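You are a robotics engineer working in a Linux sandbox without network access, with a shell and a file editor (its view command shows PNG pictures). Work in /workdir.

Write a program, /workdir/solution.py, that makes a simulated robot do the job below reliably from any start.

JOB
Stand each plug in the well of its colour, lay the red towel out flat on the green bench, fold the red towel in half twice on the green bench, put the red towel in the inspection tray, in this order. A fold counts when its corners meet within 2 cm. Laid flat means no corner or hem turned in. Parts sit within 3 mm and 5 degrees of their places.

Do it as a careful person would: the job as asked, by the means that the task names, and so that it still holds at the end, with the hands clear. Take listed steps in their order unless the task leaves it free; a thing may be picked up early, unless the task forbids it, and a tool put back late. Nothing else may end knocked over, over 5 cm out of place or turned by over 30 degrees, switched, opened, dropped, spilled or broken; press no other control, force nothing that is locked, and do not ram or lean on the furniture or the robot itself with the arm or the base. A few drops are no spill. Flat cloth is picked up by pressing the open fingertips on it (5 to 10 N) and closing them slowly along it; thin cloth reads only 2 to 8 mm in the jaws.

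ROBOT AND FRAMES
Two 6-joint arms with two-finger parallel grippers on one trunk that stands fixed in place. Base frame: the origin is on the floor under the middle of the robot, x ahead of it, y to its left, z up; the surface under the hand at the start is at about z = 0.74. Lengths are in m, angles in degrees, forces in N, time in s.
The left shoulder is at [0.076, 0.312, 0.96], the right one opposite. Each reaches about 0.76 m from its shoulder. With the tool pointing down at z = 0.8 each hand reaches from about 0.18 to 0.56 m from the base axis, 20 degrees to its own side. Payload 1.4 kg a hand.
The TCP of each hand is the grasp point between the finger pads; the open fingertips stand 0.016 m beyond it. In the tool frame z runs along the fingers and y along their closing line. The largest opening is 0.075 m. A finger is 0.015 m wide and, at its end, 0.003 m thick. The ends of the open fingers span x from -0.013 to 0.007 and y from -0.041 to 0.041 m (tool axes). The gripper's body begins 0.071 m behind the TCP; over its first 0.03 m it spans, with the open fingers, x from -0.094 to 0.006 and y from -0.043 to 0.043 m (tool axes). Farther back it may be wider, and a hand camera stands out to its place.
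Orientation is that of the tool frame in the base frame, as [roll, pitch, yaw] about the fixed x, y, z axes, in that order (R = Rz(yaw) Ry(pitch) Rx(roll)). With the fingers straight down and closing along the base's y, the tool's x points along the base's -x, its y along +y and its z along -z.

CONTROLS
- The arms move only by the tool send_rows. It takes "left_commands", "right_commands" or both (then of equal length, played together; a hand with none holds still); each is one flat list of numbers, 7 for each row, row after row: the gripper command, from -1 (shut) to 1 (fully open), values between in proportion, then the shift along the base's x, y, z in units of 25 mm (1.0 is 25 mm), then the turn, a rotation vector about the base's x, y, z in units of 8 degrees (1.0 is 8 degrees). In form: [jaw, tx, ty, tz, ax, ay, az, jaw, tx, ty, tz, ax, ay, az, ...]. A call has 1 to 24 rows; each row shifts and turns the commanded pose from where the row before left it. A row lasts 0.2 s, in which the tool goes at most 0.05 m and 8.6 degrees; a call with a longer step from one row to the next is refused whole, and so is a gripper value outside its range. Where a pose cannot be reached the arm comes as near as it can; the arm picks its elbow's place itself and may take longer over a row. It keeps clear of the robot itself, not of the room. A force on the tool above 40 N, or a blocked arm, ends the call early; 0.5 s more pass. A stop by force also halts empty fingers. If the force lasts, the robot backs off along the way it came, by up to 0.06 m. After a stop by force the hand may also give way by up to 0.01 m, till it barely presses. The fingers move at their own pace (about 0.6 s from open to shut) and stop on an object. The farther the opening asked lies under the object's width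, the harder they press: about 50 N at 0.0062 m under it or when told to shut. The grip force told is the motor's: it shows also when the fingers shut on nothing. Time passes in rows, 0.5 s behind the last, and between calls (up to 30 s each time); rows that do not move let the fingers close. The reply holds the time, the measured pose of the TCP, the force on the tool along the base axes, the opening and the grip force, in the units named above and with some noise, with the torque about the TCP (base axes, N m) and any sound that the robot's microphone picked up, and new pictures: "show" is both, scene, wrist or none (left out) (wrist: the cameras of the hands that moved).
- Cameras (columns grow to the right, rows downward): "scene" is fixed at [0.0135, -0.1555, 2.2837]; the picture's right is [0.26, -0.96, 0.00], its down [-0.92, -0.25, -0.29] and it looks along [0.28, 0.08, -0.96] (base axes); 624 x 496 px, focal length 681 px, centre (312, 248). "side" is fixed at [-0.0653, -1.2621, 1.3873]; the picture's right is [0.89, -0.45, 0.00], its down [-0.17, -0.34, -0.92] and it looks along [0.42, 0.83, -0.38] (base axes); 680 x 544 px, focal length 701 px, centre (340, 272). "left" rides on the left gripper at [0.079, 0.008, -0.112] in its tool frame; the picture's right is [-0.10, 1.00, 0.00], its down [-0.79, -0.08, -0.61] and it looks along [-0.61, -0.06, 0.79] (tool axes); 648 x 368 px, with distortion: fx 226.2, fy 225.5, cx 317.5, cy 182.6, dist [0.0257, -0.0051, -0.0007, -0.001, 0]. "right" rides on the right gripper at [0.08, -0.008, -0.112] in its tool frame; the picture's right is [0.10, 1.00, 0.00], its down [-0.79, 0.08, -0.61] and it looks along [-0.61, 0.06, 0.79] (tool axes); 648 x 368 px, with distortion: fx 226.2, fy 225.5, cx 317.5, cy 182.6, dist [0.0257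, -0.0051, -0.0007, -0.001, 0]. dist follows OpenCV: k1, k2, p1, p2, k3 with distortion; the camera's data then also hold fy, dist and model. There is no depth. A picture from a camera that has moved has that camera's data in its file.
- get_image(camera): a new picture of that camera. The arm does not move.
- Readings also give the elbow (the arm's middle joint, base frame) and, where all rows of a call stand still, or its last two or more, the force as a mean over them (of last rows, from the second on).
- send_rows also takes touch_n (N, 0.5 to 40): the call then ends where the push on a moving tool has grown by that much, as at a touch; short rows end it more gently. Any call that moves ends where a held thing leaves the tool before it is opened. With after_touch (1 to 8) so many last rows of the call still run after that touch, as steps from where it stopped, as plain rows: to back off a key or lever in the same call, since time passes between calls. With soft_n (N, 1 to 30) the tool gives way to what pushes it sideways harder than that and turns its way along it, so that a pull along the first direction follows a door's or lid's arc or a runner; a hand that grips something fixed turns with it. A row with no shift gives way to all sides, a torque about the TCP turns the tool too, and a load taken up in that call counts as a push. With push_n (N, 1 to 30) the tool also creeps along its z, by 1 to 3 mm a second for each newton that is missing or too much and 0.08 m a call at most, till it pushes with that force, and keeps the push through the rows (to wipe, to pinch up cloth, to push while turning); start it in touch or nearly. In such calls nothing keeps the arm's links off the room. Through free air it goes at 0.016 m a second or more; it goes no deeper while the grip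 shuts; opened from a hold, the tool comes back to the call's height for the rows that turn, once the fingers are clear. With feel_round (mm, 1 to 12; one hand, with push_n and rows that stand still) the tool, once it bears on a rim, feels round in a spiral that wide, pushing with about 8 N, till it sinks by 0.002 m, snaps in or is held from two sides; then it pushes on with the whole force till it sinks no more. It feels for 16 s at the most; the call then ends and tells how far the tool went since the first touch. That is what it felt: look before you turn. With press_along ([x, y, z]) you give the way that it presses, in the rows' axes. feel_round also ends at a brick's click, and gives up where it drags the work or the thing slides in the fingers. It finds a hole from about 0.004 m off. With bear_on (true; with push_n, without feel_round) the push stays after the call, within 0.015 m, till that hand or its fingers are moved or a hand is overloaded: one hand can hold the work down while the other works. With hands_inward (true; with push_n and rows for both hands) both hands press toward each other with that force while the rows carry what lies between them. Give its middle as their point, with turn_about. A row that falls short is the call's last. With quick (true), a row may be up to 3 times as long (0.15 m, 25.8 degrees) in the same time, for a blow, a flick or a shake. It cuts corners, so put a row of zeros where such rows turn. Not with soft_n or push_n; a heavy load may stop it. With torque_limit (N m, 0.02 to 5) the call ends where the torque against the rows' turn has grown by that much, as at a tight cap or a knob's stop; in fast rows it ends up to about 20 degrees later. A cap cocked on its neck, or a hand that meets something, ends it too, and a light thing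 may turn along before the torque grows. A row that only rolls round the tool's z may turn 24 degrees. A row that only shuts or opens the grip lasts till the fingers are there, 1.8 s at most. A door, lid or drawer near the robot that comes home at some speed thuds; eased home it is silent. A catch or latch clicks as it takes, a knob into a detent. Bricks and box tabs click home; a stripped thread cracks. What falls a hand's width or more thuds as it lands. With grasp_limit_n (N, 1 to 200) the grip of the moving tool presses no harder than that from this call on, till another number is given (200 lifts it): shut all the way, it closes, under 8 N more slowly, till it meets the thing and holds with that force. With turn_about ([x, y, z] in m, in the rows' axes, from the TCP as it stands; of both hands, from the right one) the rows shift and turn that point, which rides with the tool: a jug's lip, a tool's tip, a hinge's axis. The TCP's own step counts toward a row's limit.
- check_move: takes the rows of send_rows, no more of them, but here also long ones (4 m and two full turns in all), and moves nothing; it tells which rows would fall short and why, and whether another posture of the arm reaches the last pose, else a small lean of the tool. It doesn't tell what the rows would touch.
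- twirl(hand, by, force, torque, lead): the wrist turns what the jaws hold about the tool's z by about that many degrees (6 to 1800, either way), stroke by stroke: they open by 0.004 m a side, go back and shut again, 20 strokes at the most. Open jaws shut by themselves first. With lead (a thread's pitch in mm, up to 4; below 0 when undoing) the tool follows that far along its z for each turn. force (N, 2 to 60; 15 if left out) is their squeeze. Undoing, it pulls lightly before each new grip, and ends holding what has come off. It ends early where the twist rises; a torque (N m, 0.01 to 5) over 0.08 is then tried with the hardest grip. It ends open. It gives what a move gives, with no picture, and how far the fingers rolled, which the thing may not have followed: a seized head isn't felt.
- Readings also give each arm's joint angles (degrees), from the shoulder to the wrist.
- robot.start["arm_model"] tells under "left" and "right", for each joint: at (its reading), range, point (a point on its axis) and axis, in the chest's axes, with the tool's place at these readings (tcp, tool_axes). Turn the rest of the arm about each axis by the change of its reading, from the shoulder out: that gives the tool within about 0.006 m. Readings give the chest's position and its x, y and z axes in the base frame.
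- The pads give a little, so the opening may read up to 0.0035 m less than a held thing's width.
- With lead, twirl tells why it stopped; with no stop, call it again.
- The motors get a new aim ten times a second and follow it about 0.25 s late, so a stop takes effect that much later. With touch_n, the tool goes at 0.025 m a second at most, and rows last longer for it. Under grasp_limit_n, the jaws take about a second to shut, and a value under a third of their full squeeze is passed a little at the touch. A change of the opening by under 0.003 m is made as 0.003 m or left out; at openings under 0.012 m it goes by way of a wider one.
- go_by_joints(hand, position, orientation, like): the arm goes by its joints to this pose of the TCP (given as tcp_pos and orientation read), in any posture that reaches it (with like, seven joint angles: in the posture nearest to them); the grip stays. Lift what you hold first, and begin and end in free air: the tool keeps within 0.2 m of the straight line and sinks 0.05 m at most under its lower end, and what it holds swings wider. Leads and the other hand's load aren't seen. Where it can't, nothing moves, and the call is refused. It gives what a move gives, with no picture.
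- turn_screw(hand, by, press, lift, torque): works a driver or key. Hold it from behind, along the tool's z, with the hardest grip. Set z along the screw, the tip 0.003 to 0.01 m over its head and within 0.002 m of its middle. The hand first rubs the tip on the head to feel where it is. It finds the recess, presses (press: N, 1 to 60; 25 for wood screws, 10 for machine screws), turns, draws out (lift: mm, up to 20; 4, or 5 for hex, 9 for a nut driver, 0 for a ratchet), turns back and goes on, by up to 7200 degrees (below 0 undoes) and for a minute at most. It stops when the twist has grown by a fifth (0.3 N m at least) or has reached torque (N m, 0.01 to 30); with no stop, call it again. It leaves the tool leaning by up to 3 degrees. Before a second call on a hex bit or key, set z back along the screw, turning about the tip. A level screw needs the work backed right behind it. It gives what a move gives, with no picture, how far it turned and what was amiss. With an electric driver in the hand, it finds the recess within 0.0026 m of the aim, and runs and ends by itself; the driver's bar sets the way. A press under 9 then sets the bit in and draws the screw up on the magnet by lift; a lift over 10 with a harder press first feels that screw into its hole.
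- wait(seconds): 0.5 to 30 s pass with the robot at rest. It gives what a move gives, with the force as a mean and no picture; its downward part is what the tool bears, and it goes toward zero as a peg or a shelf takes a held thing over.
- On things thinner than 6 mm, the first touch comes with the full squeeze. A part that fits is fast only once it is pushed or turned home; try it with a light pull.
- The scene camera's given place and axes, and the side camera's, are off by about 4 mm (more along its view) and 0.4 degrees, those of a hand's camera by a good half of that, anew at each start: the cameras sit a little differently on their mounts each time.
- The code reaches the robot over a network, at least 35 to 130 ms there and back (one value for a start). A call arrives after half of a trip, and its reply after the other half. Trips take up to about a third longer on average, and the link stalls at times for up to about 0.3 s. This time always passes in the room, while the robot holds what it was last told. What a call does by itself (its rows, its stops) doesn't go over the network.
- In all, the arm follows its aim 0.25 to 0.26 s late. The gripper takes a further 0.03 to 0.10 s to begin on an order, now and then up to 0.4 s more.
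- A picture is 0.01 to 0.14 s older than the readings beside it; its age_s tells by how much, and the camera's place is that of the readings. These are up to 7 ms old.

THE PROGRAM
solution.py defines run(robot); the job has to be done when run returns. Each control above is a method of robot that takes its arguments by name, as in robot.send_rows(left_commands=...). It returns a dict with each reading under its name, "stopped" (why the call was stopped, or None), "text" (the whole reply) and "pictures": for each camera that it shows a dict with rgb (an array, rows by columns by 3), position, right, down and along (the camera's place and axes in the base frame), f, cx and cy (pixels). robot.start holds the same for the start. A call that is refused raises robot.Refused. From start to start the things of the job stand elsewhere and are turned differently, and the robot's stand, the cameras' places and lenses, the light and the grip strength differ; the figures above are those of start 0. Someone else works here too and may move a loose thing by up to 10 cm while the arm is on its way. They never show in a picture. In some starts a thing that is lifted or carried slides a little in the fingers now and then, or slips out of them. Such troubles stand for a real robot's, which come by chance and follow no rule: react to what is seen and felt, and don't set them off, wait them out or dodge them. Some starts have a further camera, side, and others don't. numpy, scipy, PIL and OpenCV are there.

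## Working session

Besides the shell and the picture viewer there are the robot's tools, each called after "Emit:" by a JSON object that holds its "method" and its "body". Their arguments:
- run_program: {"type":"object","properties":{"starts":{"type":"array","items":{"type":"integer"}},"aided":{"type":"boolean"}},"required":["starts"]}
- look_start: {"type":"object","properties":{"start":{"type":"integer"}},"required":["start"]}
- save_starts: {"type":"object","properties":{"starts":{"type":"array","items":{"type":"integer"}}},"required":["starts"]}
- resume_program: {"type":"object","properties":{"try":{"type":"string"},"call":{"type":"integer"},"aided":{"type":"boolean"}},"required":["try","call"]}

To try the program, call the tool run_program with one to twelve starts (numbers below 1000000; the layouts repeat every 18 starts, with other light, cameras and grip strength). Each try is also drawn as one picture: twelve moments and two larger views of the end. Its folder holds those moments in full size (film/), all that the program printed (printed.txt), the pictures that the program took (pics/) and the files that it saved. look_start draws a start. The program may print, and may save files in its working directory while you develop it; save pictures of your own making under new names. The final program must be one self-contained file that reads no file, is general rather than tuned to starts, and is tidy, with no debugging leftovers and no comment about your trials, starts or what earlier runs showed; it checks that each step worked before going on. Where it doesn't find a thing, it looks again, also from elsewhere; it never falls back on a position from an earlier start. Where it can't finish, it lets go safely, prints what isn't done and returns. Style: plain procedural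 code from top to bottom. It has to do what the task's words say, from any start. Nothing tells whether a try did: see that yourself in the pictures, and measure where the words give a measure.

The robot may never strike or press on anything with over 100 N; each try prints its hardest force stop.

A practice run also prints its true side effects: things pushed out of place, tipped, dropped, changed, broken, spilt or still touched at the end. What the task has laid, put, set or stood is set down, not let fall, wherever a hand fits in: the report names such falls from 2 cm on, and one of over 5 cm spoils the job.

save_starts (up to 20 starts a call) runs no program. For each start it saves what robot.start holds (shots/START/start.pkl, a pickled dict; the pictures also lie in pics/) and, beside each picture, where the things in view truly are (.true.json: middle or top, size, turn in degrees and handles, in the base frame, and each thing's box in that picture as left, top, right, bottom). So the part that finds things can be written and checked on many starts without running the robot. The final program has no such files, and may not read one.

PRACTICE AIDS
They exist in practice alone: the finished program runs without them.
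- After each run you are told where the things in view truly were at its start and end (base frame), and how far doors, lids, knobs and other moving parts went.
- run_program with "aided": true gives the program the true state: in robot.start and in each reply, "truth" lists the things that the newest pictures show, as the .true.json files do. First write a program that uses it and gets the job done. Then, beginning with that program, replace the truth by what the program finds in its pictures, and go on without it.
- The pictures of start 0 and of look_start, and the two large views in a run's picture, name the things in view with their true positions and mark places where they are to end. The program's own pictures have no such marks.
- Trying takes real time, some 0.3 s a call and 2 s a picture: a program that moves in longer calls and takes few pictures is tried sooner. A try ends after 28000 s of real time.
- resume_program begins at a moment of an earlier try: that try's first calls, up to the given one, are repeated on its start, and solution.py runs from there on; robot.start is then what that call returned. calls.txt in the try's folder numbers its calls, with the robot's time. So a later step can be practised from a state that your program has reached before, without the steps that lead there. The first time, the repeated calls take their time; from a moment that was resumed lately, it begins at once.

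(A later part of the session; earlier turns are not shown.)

View /workdir/dev/scenes0.png

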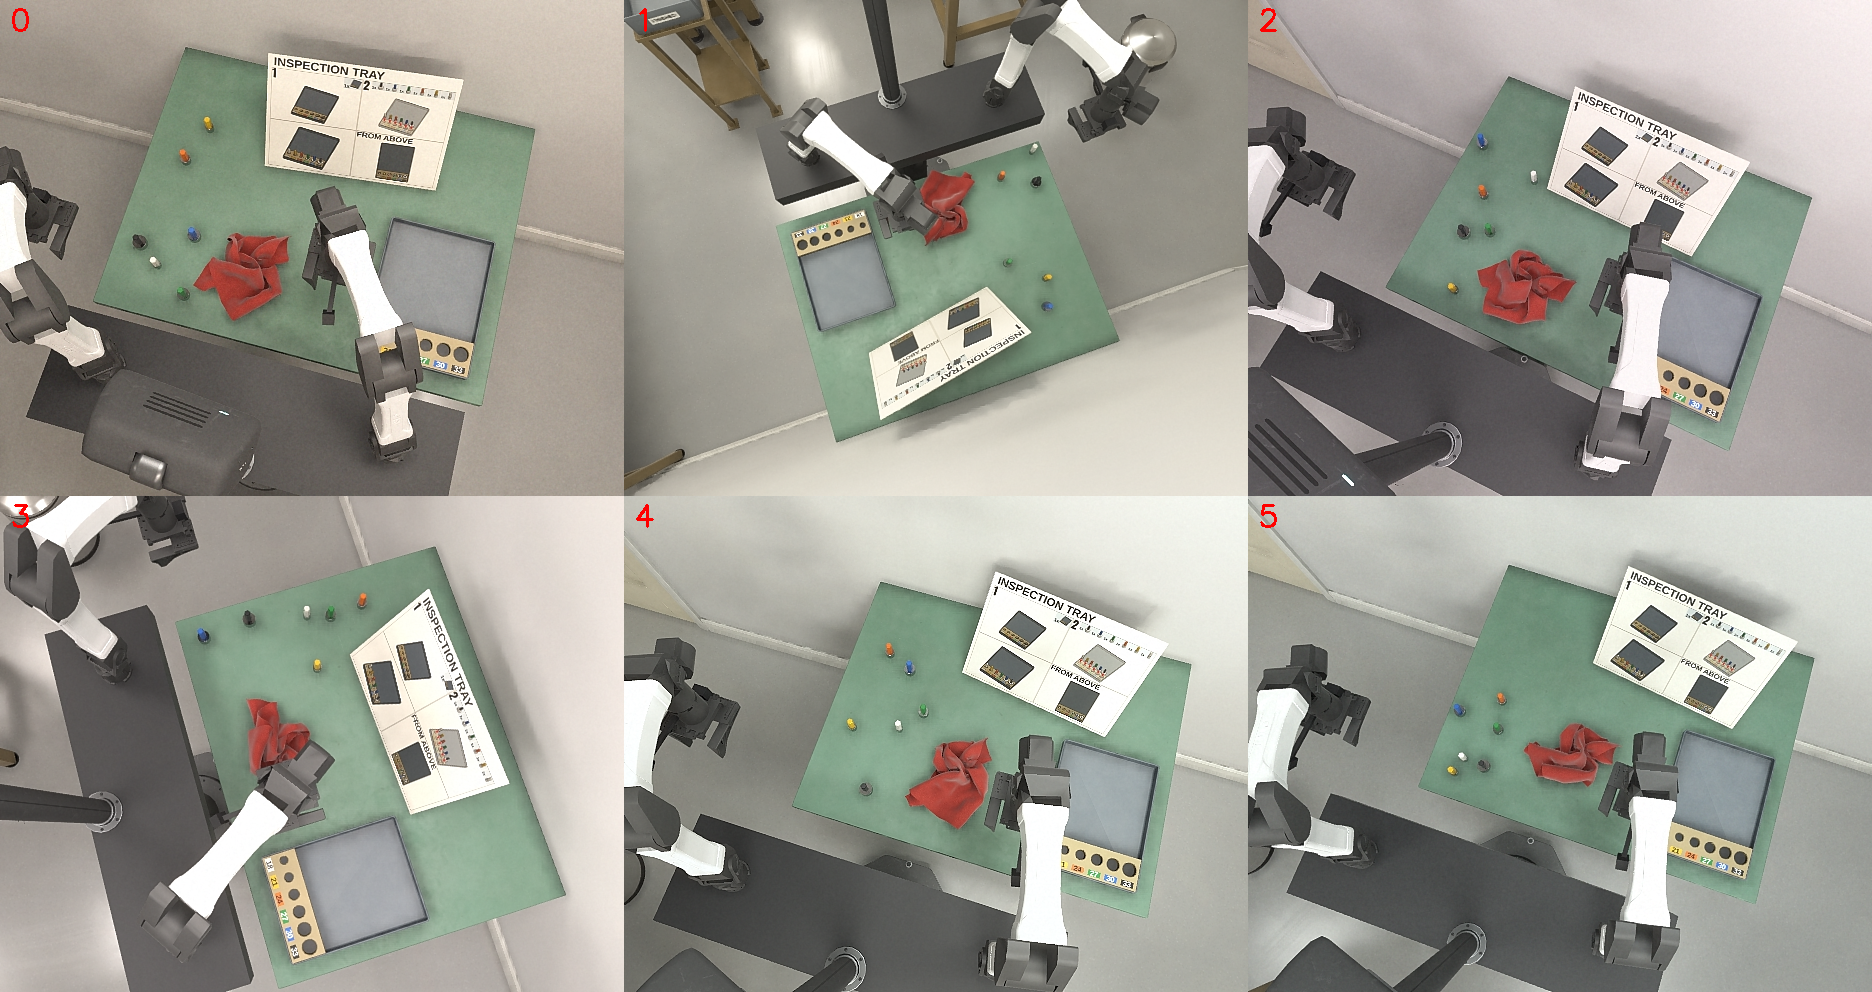

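View /workdir/dev/scenes1.png

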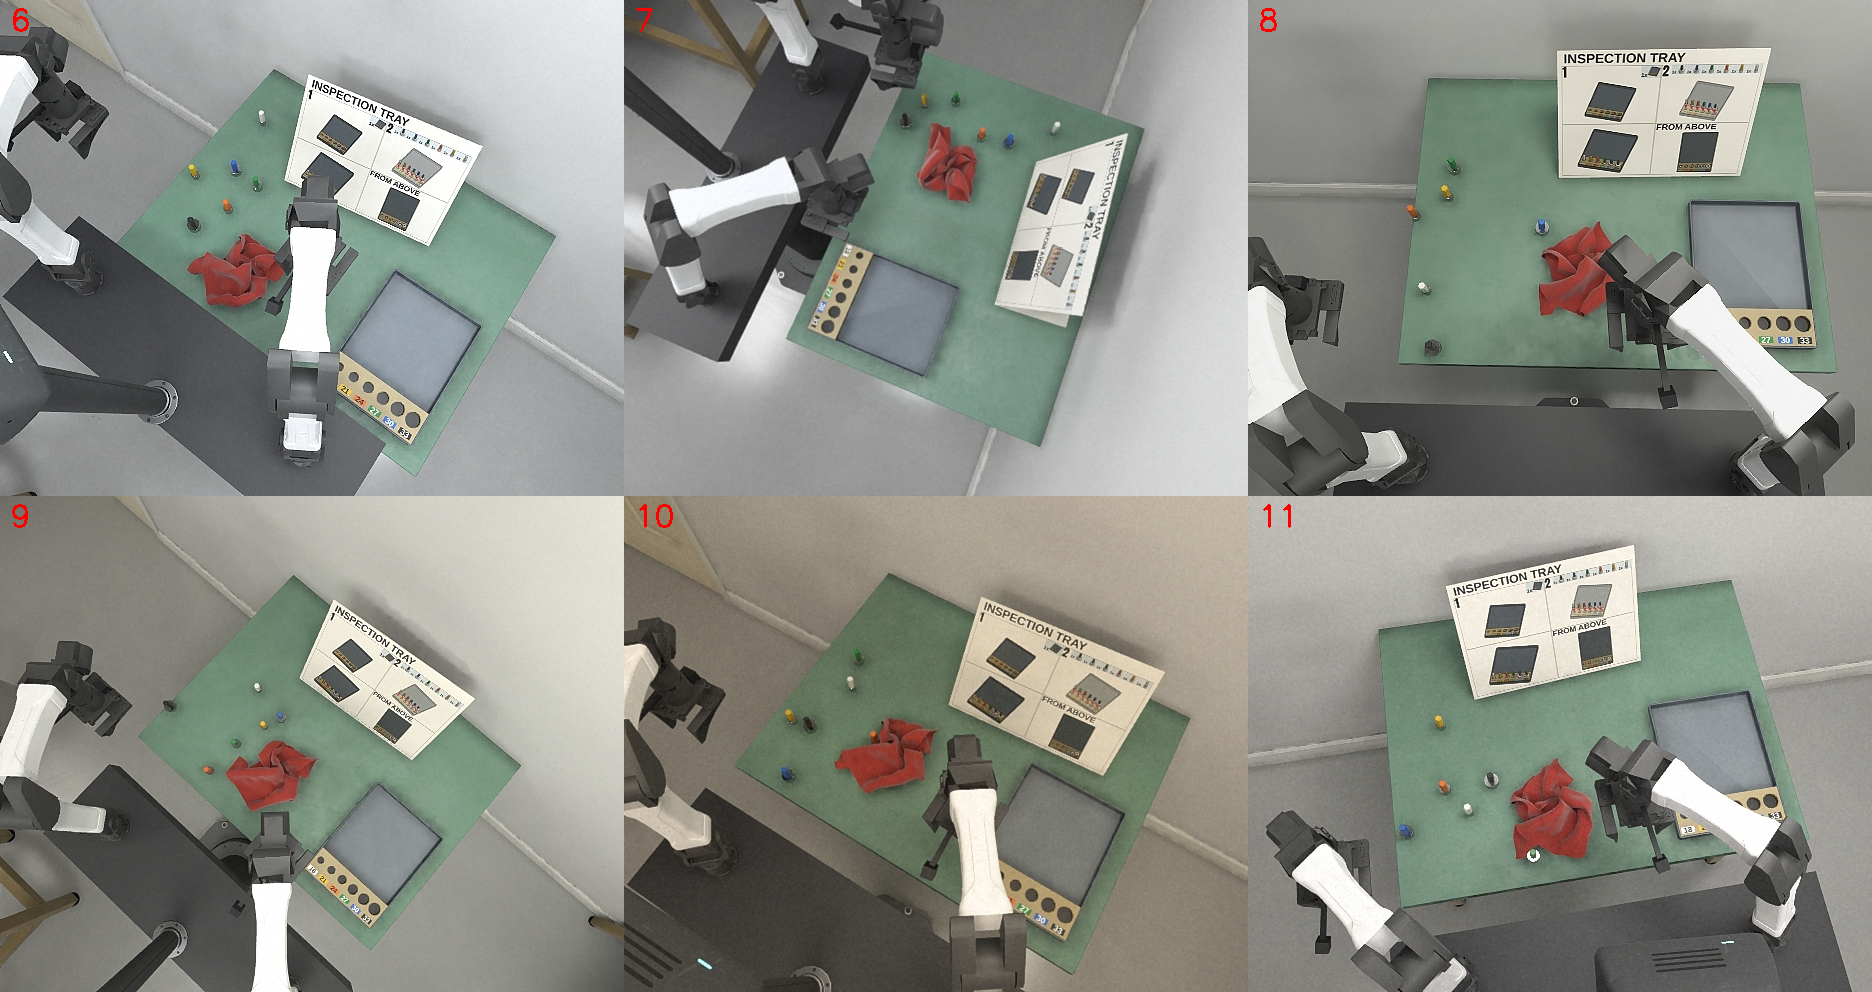

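View /workdir/dev/scenes2.png

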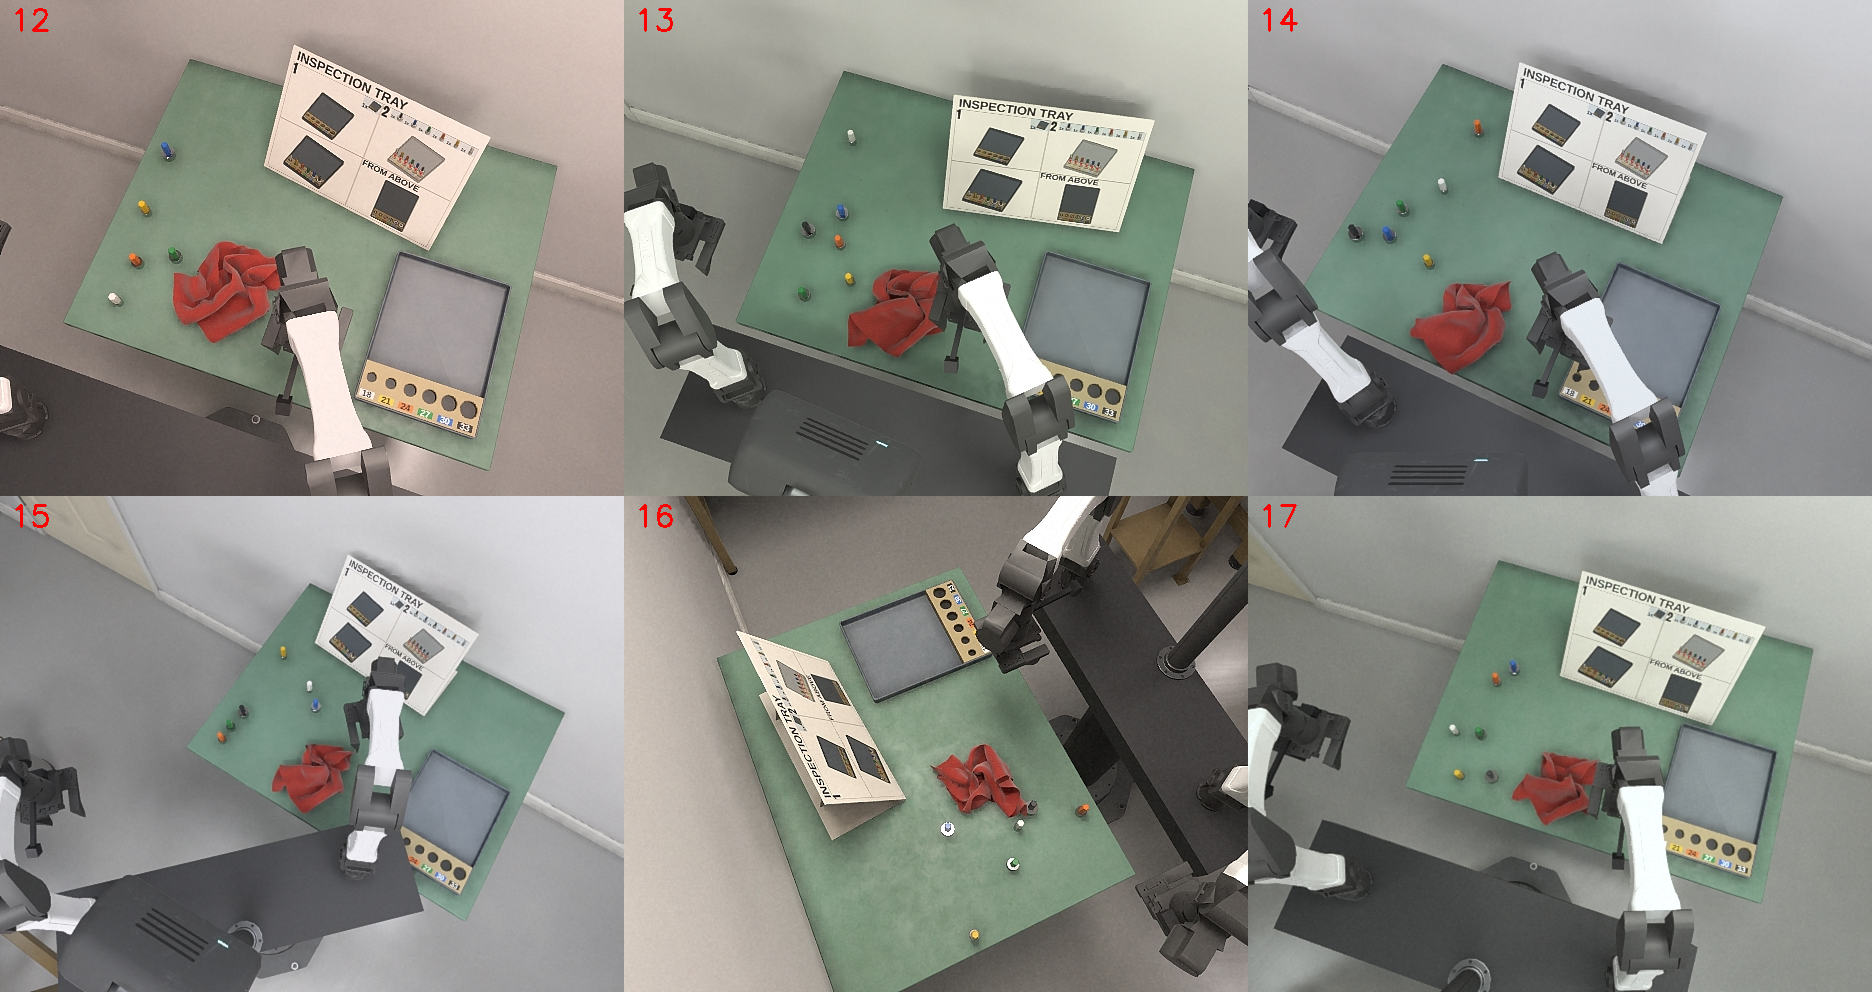

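```bash
cd /workdir && python3 -c "
import pickle, json, numpy as np, cv2
d=pickle.load(open('shots/0/start.pkl','rb'))
r=cv2.cvtColor(d['pictures']['right']['rgb'],cv2.COLOR_RGB2BGR)
l=cv2.cvtColor(d['pictures']['left']['rgb'],cv2.COLOR_RGB2BGR)
cv2.imwrite('dev/a.png',np.vstack([cv2.resize(r,None,fx=2,fy=2,interpolation=cv2.INTER_CUBIC),cv2.resize(l,None,fx=2,fy=2,interpolation=cv2.INTER_CUBIC)]))
s=cv2.cvtColor(d['pictures']['side']['rgb'],cv2.COLOR_RGB2BGR)
cv2.imwrite('dev/b.png',cv2.resize(s[140:460,150:560],None,fx=4,fy=4,interpolation=cv2.INTER_CUBIC))
"; pip list 2>/dev/null; which gcc g++ cc clang
```

```text
which: no gcc in (/usr/local/sbin:/usr/local/bin:/usr/sbin:/usr/bin:/sbin:/bin)
which: no g++ in (/usr/local/sbin:/usr/local/bin:/usr/sbin:/usr/bin:/sbin:/bin)
which: no cc in (/usr/local/sbin:/usr/local/bin:/usr/sbin:/usr/bin:/sbin:/bin)
which: no clang in (/usr/local/sbin:/usr/local/bin:/usr/sbin:/usr/bin:/sbin:/bin)
```

View /workdir/dev/a.png

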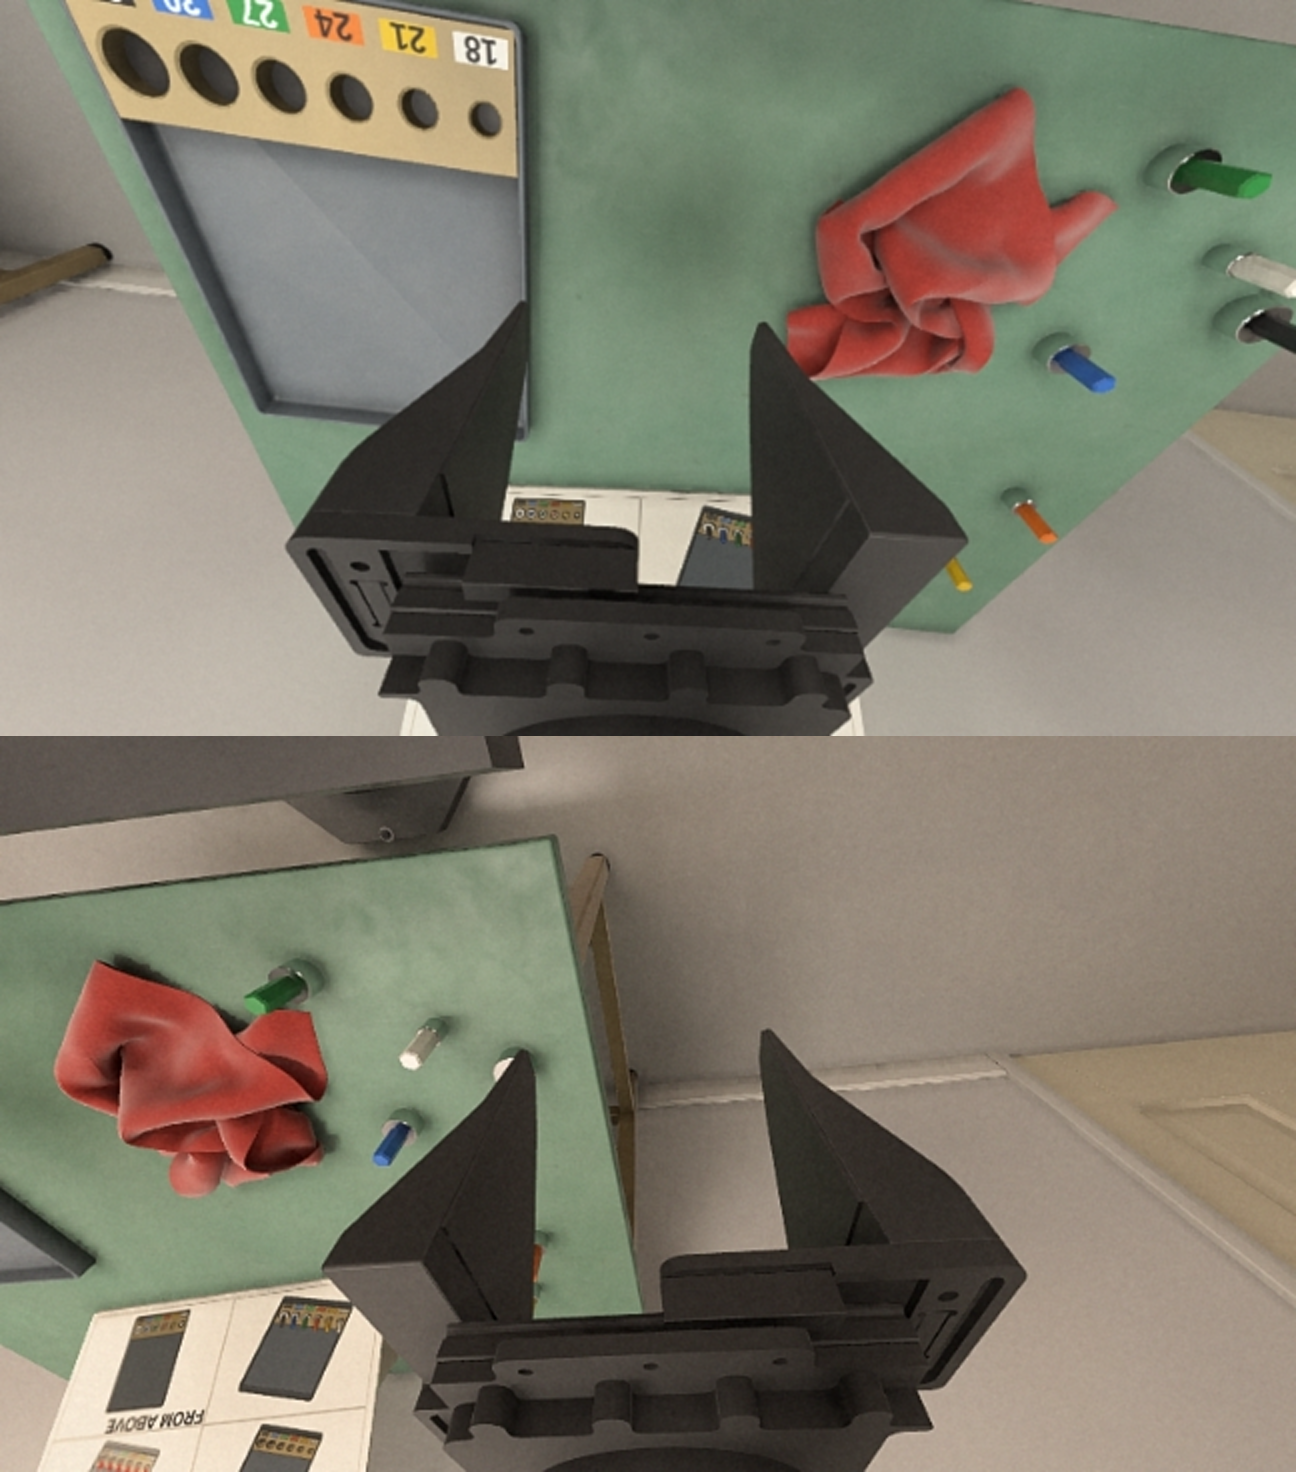

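View /workdir/dev/b.png

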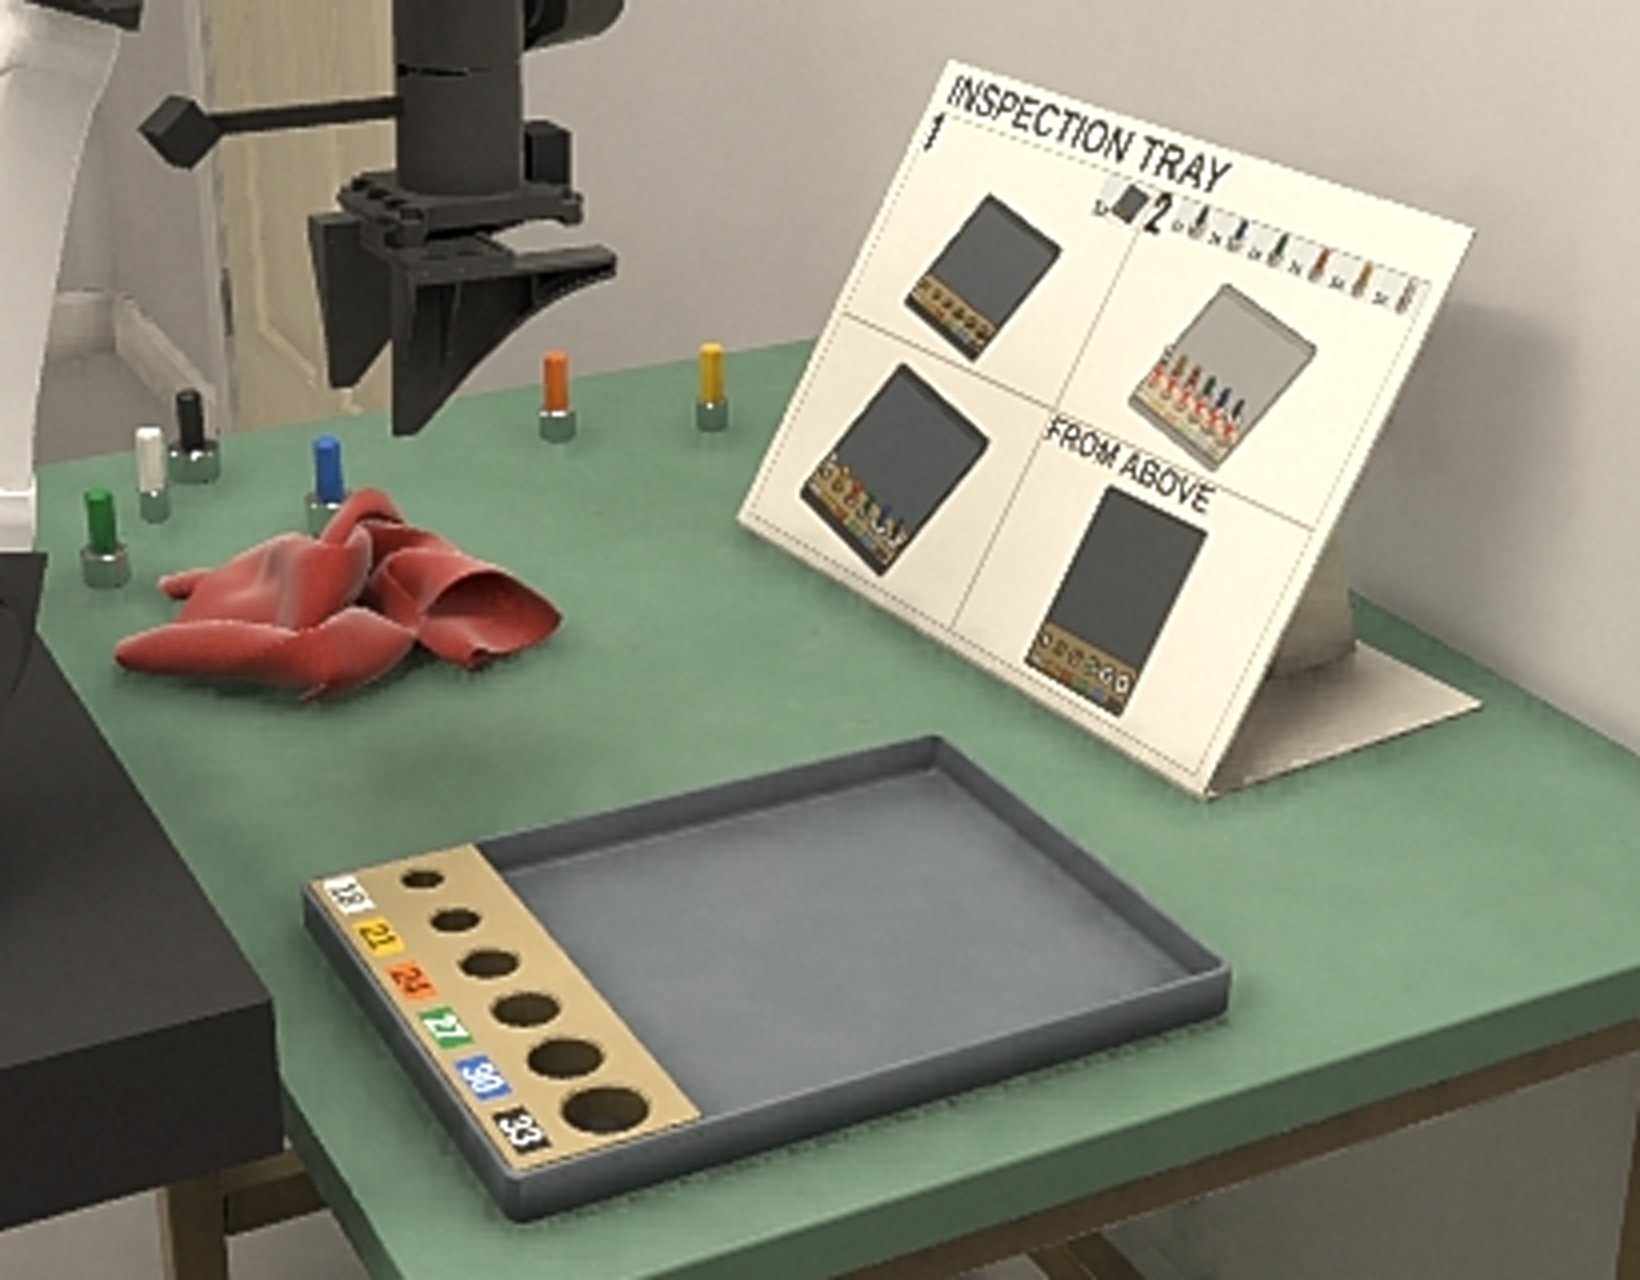

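```bash
cd /workdir && cat > solution.py << 'EOF'
import numpy as np, time, os, pickle
from scipy.spatial.transform import Rotation as Rot

def run(robot):
    print(os.getcwd(), [a for a in dir(robot) if not a.startswith('_')])
    print(robot.start.keys())
    log=[]
    def rows(hand, rs, **kw):
        t=time.time()
        r=robot.send_rows(**{hand+'_commands':[float(x) for x in np.ravel(rs)]}, **kw)
        print('%.2fs'%(time.time()-t), r['clock'], r[hand+'_tcp_pos'], r[hand+'_orientation'], r[hand+'_force'], r[hand+'_grip_width'], r[hand+'_joint angles'], r['stopped'])
        log.append(r)
        return r
    r=rows('right',[[1,0,0,0,0,0,0]])
    print(r['text'])
    r=rows('right',[[1,0,0,0,0,0,0]])
    r=rows('right',[[1,0,-1,0,0,0,0]]*8, show='both')
    print(r['text'], r.keys())
    print(r.get('truth'))
    r=rows('right',[[1,0,0,0,0,0,0]])
    r=rows('right',[[1,0,0,-1,0,0,0]]*4, show='wrist')
    r=rows('right',[[1,0,0,0,0,0,0]])
    for k in range(6):
        r=rows('right',[[1,0.04,0,0,0,0,0]])
    for k in range(6):
        r=rows('right',[[1,-0.04,0,0,0,0,0]])
    for k in range(6):
        r=rows('right',[[1,0,0.04,0,0,0,0]])
    for k in range(6):
        r=rows('right',[[1,0,-0.04,0,0,0,0]])
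    for k in range(6):
        r=rows('right',[[1,0,0,0.04,0,0,0]])
    for k in range(6):
        r=rows('right',[[1,0,0,-0.04,0,0,0]])
    r=rows('right',[[-1,0,0,0,0,0,0]], show='wrist')
    r=rows('right',[[0,0,0,0,0,0,0]], show='wrist')
    t=time.time(); r=robot.get_image(camera='scene'); print(time.time()-t, r.keys(), r['text'])
    t=time.time(); r=robot.check_move(right_commands=[1,20,0,0,0,0,0]); print(time.time()-t, r)
    t=time.time(); r=robot.wait(seconds=5); print(time.time()-t, r['text'])
    pickle.dump(log,open('log.pkl','wb'))
EOF
```

```text
(no output)
```

Emit:
{"method": "run_program", "body": {"starts": [0], "aided": true}}

```text
start 0: the program ran to its end; ended at 42 s after 47 calls; force stops 0; side effects: none; picture: runs/002_start0/film.png
truly, at the start (base frame, m): white setting plug middle [0.318, 0.309, 0.768], turned -30.0 degrees; yellow setting plug middle [0.687, 0.296, 0.768], turned -27.0 degrees; orange setting plug middle [0.59, 0.326, 0.768], turned -151.0 degrees; green setting plug middle [0.267, 0.227, 0.768], turned 3.0 degrees; blue setting plug middle [0.408, 0.246, 0.768], turned -118.0 degrees; black setting plug middle [0.359, 0.365, 0.768], turned 67.0 degrees; red towel middle [0.366, 0.099, 0.758], its own corners [[0.391, 0.105, 0.741], [0.464, 0.021, 0.759], [0.309, 0.124, 0.751], [0.295, 0.215, 0.741]], 23% lying open; green bench top [0.548, -0.03, 0.74], turned -90.0 degrees; inspection tray top [0.447, -0.32, 0.744], turned -90.0 degrees; inspection tray middle [0.408, -0.32, 0.752], turned -90.0 degrees; inspection leaflet middle [0.744, -0.063, 0.873], turned -84.0 degrees
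truly, at the end (base frame, m): white setting plug middle [0.318, 0.309, 0.768], turned -30.0 degrees; yellow setting plug middle [0.687, 0.296, 0.768], turned -27.0 degrees; orange setting plug middle [0.59, 0.326, 0.768], turned -151.0 degrees; green setting plug middle [0.267, 0.227, 0.768], turned 3.0 degrees; blue setting plug middle [0.408, 0.246, 0.768], turned -118.0 degrees; black setting plug middle [0.359, 0.365, 0.768], turned 67.0 degrees; red towel middle [0.366, 0.099, 0.758], its own corners [[0.391, 0.105, 0.741], [0.464, 0.021, 0.759], [0.309, 0.124, 0.751], [0.295, 0.215, 0.741]], 23% lying open; green bench top [0.548, -0.03, 0.74], turned -90.0 degrees; inspection tray top [0.447, -0.32, 0.744], turned -90.0 degrees; inspection tray middle [0.408, -0.32, 0.752], turned -90.0 degrees
ld fall short': 'row 1 (row 1: joint 4 at its end (1 is at the shoulder); short by 0.285 m and 0.0 degrees; no clear posture reaches the last pose from here)', 'truth': [{'name': 'white setting plug', 'centre': [0.318, 0.309, 0.768], 'size': [0.018, 0.018, 0.056], 'yaw': -30.0, 'tilt': 0, 'foot_top_z': [0.74, 0.796]}, {'name': 'yellow setting plug', 'centre': [0.687, 0.296, 0.768], 'size': [0.021, 0.021, 0.056], 'yaw': -27.0, 'tilt': 0, 'foot_top_z': [0.74, 0.796]}, {'name': 'orange setting plug', 'centre': [0.59, 0.326, 0.768], 'size': [0.024, 0.024, 0.056], 'yaw': -151.0, 'tilt': 0, 'foot_top_z': [0.74, 0.796]}, {'name': 'green setting plug', 'centre': [0.267, 0.227, 0.768], 'size': [0.027, 0.027, 0.056], 'yaw': 3.0, 'tilt': 0, 'foot_top_z': [0.74, 0.796]}, {'name': 'blue setting plug', 'centre': [0.408, 0.246, 0.768], 'size': [0.03, 0.03, 0.056], 'yaw': -118.0, 'tilt': 0, 'foot_top_z': [0.74, 0.796]}, {'name': 'black setting plug', 'centre': [0.359, 0.365, 0.768], 'size':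 [0.033, 0.032, 0.056], 'yaw': 67.0, 'tilt': 0, 'foot_top_z': [0.74, 0.796]}, {'name': 'red towel', 'centre': [0.366, 0.099, 0.758], 'corners': [[0.237, 0.097, 0.751], [0.464, 0.021, 0.759], [0.439, 0.15, 0.758], [0.295, 0.215, 0.741]], 'top_z': 0.804, 'own_corners': [[0.391, 0.105, 0.741], [0.464, 0.021, 0.759], [0.309, 0.124, 0.751], [0.295, 0.215, 0.741]], 'lies_open': 0.23}, {'name': 'green bench', 'top': [0.548, -0.03, 0.74], 'size': [0.9, 0.68], 'yaw': -90.0}, {'name': 'inspection tray', 'top': [0.447, -0.32, 0.744], 'size': [0.236, 0.238], 'yaw': -90.0}, {'name': 'inspection tray', 'centre': [0.408, -0.32, 0.752], 'size': [0.25, 0.33, 0.024], 'yaw': -90.0, 'tilt': 0, 'foot_top_z': [0.74, 0.764]}], 'pictures': {}}
3.574759006500244 clock: 42.4
left_tcp_pos: [0.2459, 0.485, 0.9625]
left_orientation: [179.5, -0.1, -179.8]
left_force: [0.7, -0.3, 0.0]
left_mean force: [0.04, 0.05, 0.02]
left_torque: [-0.01, 0.02, 0.01]
left_grip_width: 0.0749
left_grip_force: 0.0
left_joint angles: [-38.6, 4.9, 0.0, 103.4, 71.4, 90.4, -38.4]
left_elbow: [0.0931, 0.3272, 1.223]
right_tcp_pos: [0.3171, -0.3064, 0.8634]
right_orientation: [179.7, 0.2, -179.9]
right_force: [-0.4, -0.9, -0.8]
right_mean force: [-0.24, 0.03, -0.02]
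right_torque: [0.0, 0.02, 0.01]
right_grip_width: 0.0378
right_grip_force: 0.1
right_joint angles: [-1.4, 12.2, 0.0, 118.5, 49.2, 89.7, -1.5]
right_elbow: [0.1358, -0.3019, 1.218]
chest position: [0.0, 0.0, 0.9597]
chest axes: [[1.0, 0.0, 0.0], [0.0, 1.0, 0.0], [0.0, 0.0, 1.0]]
```

```bash
cd /workdir && ls runs runs/002_start0 runs/002_start0/*/ && cut -c1-260 runs/002_start0/printed.txt | grep -v "^left_\|^chest" | head -90; head -8 runs/002_start0/calls.txt | cut -c1-200
```

```text
runs:
002_start0

runs/002_start0:
calls.txt
film
film.png
log.pkl
pics
printed.txt
solution.py

runs/002_start0/film/:
00_0s.png
01_4s.png
02_9s.png
03_15s.png
04_20s.png
05_25s.png
06_25s.png
07_31s.png
08_36s.png
09_37s.png
10_42s.png
11_42s.png

runs/002_start0/pics/:
000_left.json
000_left.png
000_right.json
000_right.png
000_scene.json
000_scene.png
000_side.json
000_side.png
003_right.json
003_right.png
003_scene.json
003_scene.png
005_right.json
005_right.png
048_right.json
048_right.png
050_right.json
050_right.png
051_scene.json
051_scene.png
/workdir/runs/002_start0 ['Refused', 'start']
dict_keys(['stopped', 'text', 'clock', 'left_tcp_pos', 'left_orientation', 'left_force', 'left_torque', 'left_grip_width', 'left_grip_force', 'left_joint angles', 'left_elbow', 'right_tcp_pos', 'right_orientation', 'right_force', 'right_torque', 'right_grip_wi
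1.15s 1.3 [0.317, -0.1061, 0.9632] [179.4, 0.2, -179.8] [0.5, 0.3, -0.2] 0.0749 [32.6, 18.6, 0.0, 86.7, 74.3, 89.6, 32.4] None
clock: 1.3
right_tcp_pos: [0.317, -0.1061, 0.9632]
right_orientation: [179.4, 0.2, -179.8]
right_force: [0.5, 0.3, -0.2]
right_mean force: [0.29, 0.1, -0.03]
right_torque: [0.03, -0.01, 0.02]
right_grip_width: 0.0749
right_grip_force: 0.2
right_joint angles: [32.6, 18.6, 0.0, 86.7, 74.3, 89.6, 32.4]
right_elbow: [0.1481, -0.2441, 1.2099]
right joints allow a turn about the tool's z of: [80.0, -160.0]
0.70s 2.0 [0.317, -0.1061, 0.9632] [179.4, 0.2, -179.8] [-0.9, 0.0, -0.4] 0.0749 [32.6, 18.6, 0.0, 86.7, 74.3, 89.6, 32.4] None
3.06s 4.2 [0.3161, -0.3081, 0.9619] [179.8, -0.2, 179.9] [0.5, -0.1, -1.1] 0.0749 [-1.6, 6.4, 0.0, 102.0, 71.8, 89.8, -1.6] None
clock: 4.2
right_tcp_pos: [0.3161, -0.3081, 0.9619]
right_orientation: [179.8, -0.2, 179.9]
right_force: [0.5, -0.1, -1.1]
right_torque: [-0.02, 0.04, -0.03]
right_grip_width: 0.0749
right_grip_force: 0.0
right_joint angles: [-1.6, 6.4, 0.0, 102.0, 71.8, 89.8, -1.6]
right_elbow: [0.1089, -0.3011, 1.2221]
right joints allow a turn about the tool's z of: [120.0, -120.0]
[{'name': 'white setting plug', 'centre': [0.318, 0.309, 0.768], 'size': [0.018, 0.018, 0.056], 'yaw': -30.0, 'tilt': 0, 'foot_top_z': [0.74, 0.796]}, {'name': 'yellow setting plug', 'centre': [0.687, 0.296, 0.768], 'size': [0.021, 0.021, 0.056], 'yaw': -27.0,
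0.72s 5.0 [0.3162, -0.3081, 0.9619] [179.8, -0.1, 179.9] [0.2, -0.6, -0.7] 0.0749 [-1.6, 6.4, 0.0, 102.0, 71.7, 89.9, -1.6] None
2.07s 6.3 [0.316, -0.3076, 0.8649] [179.8, 0.2, 180.0] [0.0, -0.4, 1.3] 0.0749 [-1.6, 11.7, 0.0, 118.7, 49.4, 89.8, -1.6] None
0.73s 7.1 [0.3157, -0.3079, 0.8644] [179.8, 0.1, 180.0] [-1.1, -0.5, 0.4] 0.0749 [-1.6, 11.9, 0.0, 118.7, 49.4, 89.8, -1.6] None
0.73s 7.9 [0.3162, -0.3079, 0.8636] [179.8, 0.0, 180.0] [-2.6, 0.1, -0.6] 0.0749 [-1.6, 12.1, 0.0, 118.5, 49.3, 89.8, -1.6] None
0.74s 8.6 [0.3173, -0.3077, 0.8639] [179.8, 0.1, 180.0] [-2.5, -0.9, -0.3] 0.0749 [-1.6, 12.2, 0.0, 118.3, 49.3, 89.8, -1.6] None
0.76s 9.4 [0.3199, -0.3077, 0.8643] [179.8, 0.3, -179.9] [-1.2, 0.0, -1.3] 0.0749 [-1.5, 12.6, 0.0, 117.8, 49.4, 89.8, -1.6] None
1.13s 10.2 [0.3204, -0.3077, 0.8635] [179.8, 0.2, -179.9] [-3.2, -0.3, -0.4] 0.0749 [-1.5, 12.8, 0.0, 117.7, 49.3, 89.8, -1.6] None
0.65s 10.9 [0.3222, -0.3076, 0.8636] [179.8, 0.3, -179.9] [-1.9, -1.0, -0.2] 0.0749 [-1.5, 13.1, 0.0, 117.3, 49.3, 89.8, -1.6] None
0.73s 11.7 [0.3231, -0.3076, 0.8638] [179.8, 0.3, -179.9] [-2.1, -0.1, 0.6] 0.0749 [-1.5, 13.2, 0.0, 117.1, 49.3, 89.8, -1.6] None
0.55s 12.4 [0.3226, -0.3071, 0.8635] [179.8, 0.2, -179.9] [1.6, -0.8, -0.3] 0.0749 [-1.4, 13.2, 0.0, 117.2, 49.4, 89.8, -1.6] None
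0.64s 13.2 [0.3209, -0.3071, 0.8629] [179.8, 0.0, -179.8] [2.2, -0.2, -0.2] 0.0749 [-1.4, 13.1, 0.0, 117.5, 49.3, 89.8, -1.6] None
0.77s 13.9 [0.3195, -0.307, 0.8633] [179.8, 0.1, -179.8] [2.5, -0.7, 0.1] 0.0749 [-1.4, 12.8, 0.0, 117.8, 49.3, 89.8, -1.6] None
0.55s 14.7 [0.319, -0.3073, 0.863] [179.8, 0.0, -179.9] [2.0, -0.1, 0.4] 0.0749 [-1.4, 12.8, 0.0, 117.9, 49.3, 89.8, -1.6] None
1.05s 15.4 [0.3178, -0.3073, 0.8628] [179.8, -0.1, -179.9] [2.0, -0.8, 0.3] 0.0749 [-1.4, 12.7, 0.0, 118.2, 49.3, 89.8, -1.6] None
0.72s 16.2 [0.3168, -0.3078, 0.8633] [179.8, 0.0, -179.9] [3.1, 0.0, -1.0] 0.0749 [-1.6, 12.3, 0.0, 118.5, 49.3, 89.8, -1.6] None
0.79s 17.0 [0.316, -0.3065, 0.863] [179.8, -0.1, -179.8] [0.1, -0.5, -0.7] 0.0749 [-1.3, 12.2, 0.0, 118.6, 49.2, 89.8, -1.5] None
0.79s 17.7 [0.3167, -0.3058, 0.8636] [179.8, 0.0, -179.7] [-0.8, 0.0, -0.5] 0.0749 [-1.1, 12.2, 0.0, 118.5, 49.3, 89.8, -1.5] None
0.80s 18.5 [0.3171, -0.3041, 0.8632] [179.8, 0.1, -179.6] [0.7, -0.4, 0.3] 0.0749 [-0.8, 12.2, 0.0, 118.5, 49.2, 89.8, -1.2] None
0.78s 19.2 [0.3171, -0.3037, 0.8632] [179.8, 0.1, -179.6] [0.0, 0.4, -1.0] 0.0749 [-0.7, 12.2, 0.0, 118.5, 49.2, 89.8, -1.2] None
0.76s 20.0 [0.3169, -0.3028, 0.8634] [179.8, 0.1, -179.6] [0.7, -0.4, -0.3] 0.0749 [-0.6, 12.2, 0.0, 118.5, 49.2, 89.8, -1.0] None
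1.17s 20.8 [0.317, -0.3014, 0.8636] [179.8, 0.1, -179.6] [0.8, -0.4, 0.6] 0.0749 [-0.3, 12.2, 0.0, 118.5, 49.2, 89.8, -0.7] None
0.69s 21.5 [0.3168, -0.3028, 0.8633] [179.8, 0.0, -179.8] [0.9, -0.5, 0.4] 0.0749 [-0.6, 12.2, 0.0, 118.5, 49.2, 89.8, -0.8] None
0.72s 22.3 [0.3168, -0.3028, 0.8633] [179.8, 0.0, -179.8] [0.5, 0.0, -0.3] 0.0749 [-0.6, 12.2, 0.0, 118.5, 49.2, 89.8, -0.8] None
0.76s 23.0 [0.3166, -0.3038, 0.8631] [179.8, 0.0, -180.0] [1.9, 1.2, 0.7] 0.0749 [-0.8, 12.2, 0.0, 118.5, 49.2, 89.8, -0.8] None
0.75s 23.8 [0.3167, -0.3043, 0.8634] [179.8, 0.0, 179.9] [1.2, 0.9, -0.3] 0.0749 [-1.0, 12.2, 0.0, 118.5, 49.2, 89.8, -0.9] None
0.84s 24.6 [0.3166, -0.3058, 0.8632] [179.8, 0.0, 179.9] [1.7, -0.3, -0.7] 0.0749 [-1.2, 12.2, 0.0, 118.5, 49.2, 89.8, -1.1] None
0.79s 25.3 [0.3164, -0.3064, 0.8633] [179.8, 0.0, 179.9] [1.2, -0.3, 0.6] 0.0749 [-1.3, 12.2, 0.0, 118.6, 49.2, 89.8, -1.3] None
1.15s 26.1 [0.3167, -0.3071, 0.8637] [179.8, 0.0, 179.9] [1.3, 0.4, -0.1] 0.0749 [-1.5, 12.1, 0.0, 118.5, 49.3, 89.8, -1.4] None
0.71s 26.8 [0.3171, -0.3068, 0.8642] [179.8, 0.1, -180.0] [1.5, 0.0, -0.9] 0.0749 [-1.4, 12.1, 0.0, 118.4, 49.4, 89.8, -1.4] None
0.82s 27.6 [0.3168, -0.3068, 0.8651] [179.8, 0.1, -180.0] [1.0, 0.4, -0.8] 0.0749 [-1.4, 12.0, 0.0, 118.3, 49.6, 89.8, -1.4] None
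0.70s 28.3 [0.3165, -0.3069, 0.8659] [179.8, 0.1, -180.0] [0.0, 0.3, -2.2] 0.0749 [-1.4, 11.9, 0.0, 118.2, 49.8, 89.8, -1.4] None
0.68s 29.1 [0.3174, -0.3067, 0.8669] [179.8, 0.1, -180.0] [0.3, -0.8, -0.5] 0.0749 [-1.4, 11.9, 0.0, 117.9, 50.0, 89.8, -1.4] None
0.80s 29.9 [0.317, -0.3076, 0.868] [179.8, 0.1, -180.0] [1.2, 0.0, -1.6] 0.0749 [-1.5, 11.8, 0.0, 117.9, 50.2, 89.8, -1.5] None
0.79s 30.6 [0.3169, -0.3074, 0.8678] [179.8, 0.1, -180.0] [1.2, 0.2, -0.6] 0.0749 [-1.5, 11.8, 0.0, 117.9, 50.2, 89.8, -1.5] None
1.17s 31.4 [0.3165, -0.3071, 0.8671] [179.8, 0.0, -180.0] [0.8, -0.6, -0.6] 0.0749 [-1.5, 11.8, 0.0, 118.1, 50.1, 89.8, -1.5] None
0.77s 32.1 [0.3168, -0.3069, 0.8668] [179.8, 0.1, -180.0] [-0.2, 0.1, 0.9] 0.0749 [-1.5, 11.9, 0.0, 118.1, 50.0, 89.8, -1.5] None
0.67s 32.9 [0.3163, -0.3069, 0.8654] [179.8, 0.1, -180.0] [0.2, -0.1, 1.4] 0.0749 [-1.5, 11.9, 0.0, 118.4, 49.7, 89.8, -1.5] None
0.67s 33.6 [0.3163, -0.3069, 0.8654] [179.8, 0.1, -180.0] [0.0, 0.4, 1.6] 0.0749 [-1.5, 11.9, 0.0, 118.4, 49.7, 89.8, -1.5] None
0.74s 34.4 [0.3167, -0.307, 0.8643] [179.8, 0.1, -179.9] [-0.7, -0.2, 0.4] 0.0749 [-1.4, 12.0, 0.0, 118.5, 49.4, 89.8, -1.5] None
2.03s 35.7 [0.3166, -0.3064, 0.8633] [179.6, 0.1, -179.9] [2.3, -0.7, -0.9] 0.0 [-1.4, 12.1, 0.0, 118.6, 49.1, 89.6, -1.5] None
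1.91s 36.7 [0.317, -0.3064, 0.8634] [179.7, 0.2, -179.9] [-0.4, -0.4, -0.3] 0.0378 [-1.4, 12.2, 0.0, 118.5, 49.2, 89.7, -1.5] None
0.7927429676055908 dict_keys(['stopped', 'text', 'taken', 'truth', 'pictures']) taken
0.3022158145904541 {'stopped': None, 'text': 'right hand would fall short: row 1 (row 1: joint 4 at its end (1 is at the shoulder); short by 0.285 m and 0.0 degrees; no clear posture reaches the last pose from here)', 'right hand would fall short': 'row 1 (row
3.574759006500244 clock: 42.4
right_tcp_pos: [0.3171, -0.3064, 0.8634]
right_orientation: [179.7, 0.2, -179.9]
right_force: [-0.4, -0.9, -0.8]
right_mean force: [-0.24, 0.03, -0.02]
right_torque: [0.0, 0.02, 0.01]
right_grip_width: 0.0378
right_grip_force: 0.1
right_joint angles: [-1.4, 12.2, 0.0, 118.5, 49.2, 89.7, -1.5]
right_elbow: [0.1358, -0.3019, 1.218]
1 1.3 s send_rows
2 2.0 s send_rows
3 4.2 s send_rows
4 5.0 s send_rows
5 6.3 s send_rows
6 7.1 s send_rows
7 7.9 s send_rows
8 8.6 s send_rows
```

```bash
cd /workdir && python3 -c "
import cv2, numpy as np
ims=[cv2.imread(f'runs/002_start0/pics/{n}_right.png') for n in ['003','005','048','050']]
cv2.imwrite('dev/a.png',cv2.resize(np.vstack([np.hstack(ims[:2]),np.hstack(ims[2:])]),None,fx=1.4,fy=1.4,interpolation=cv2.INTER_CUBIC))
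"
```

```text
(no output)
```

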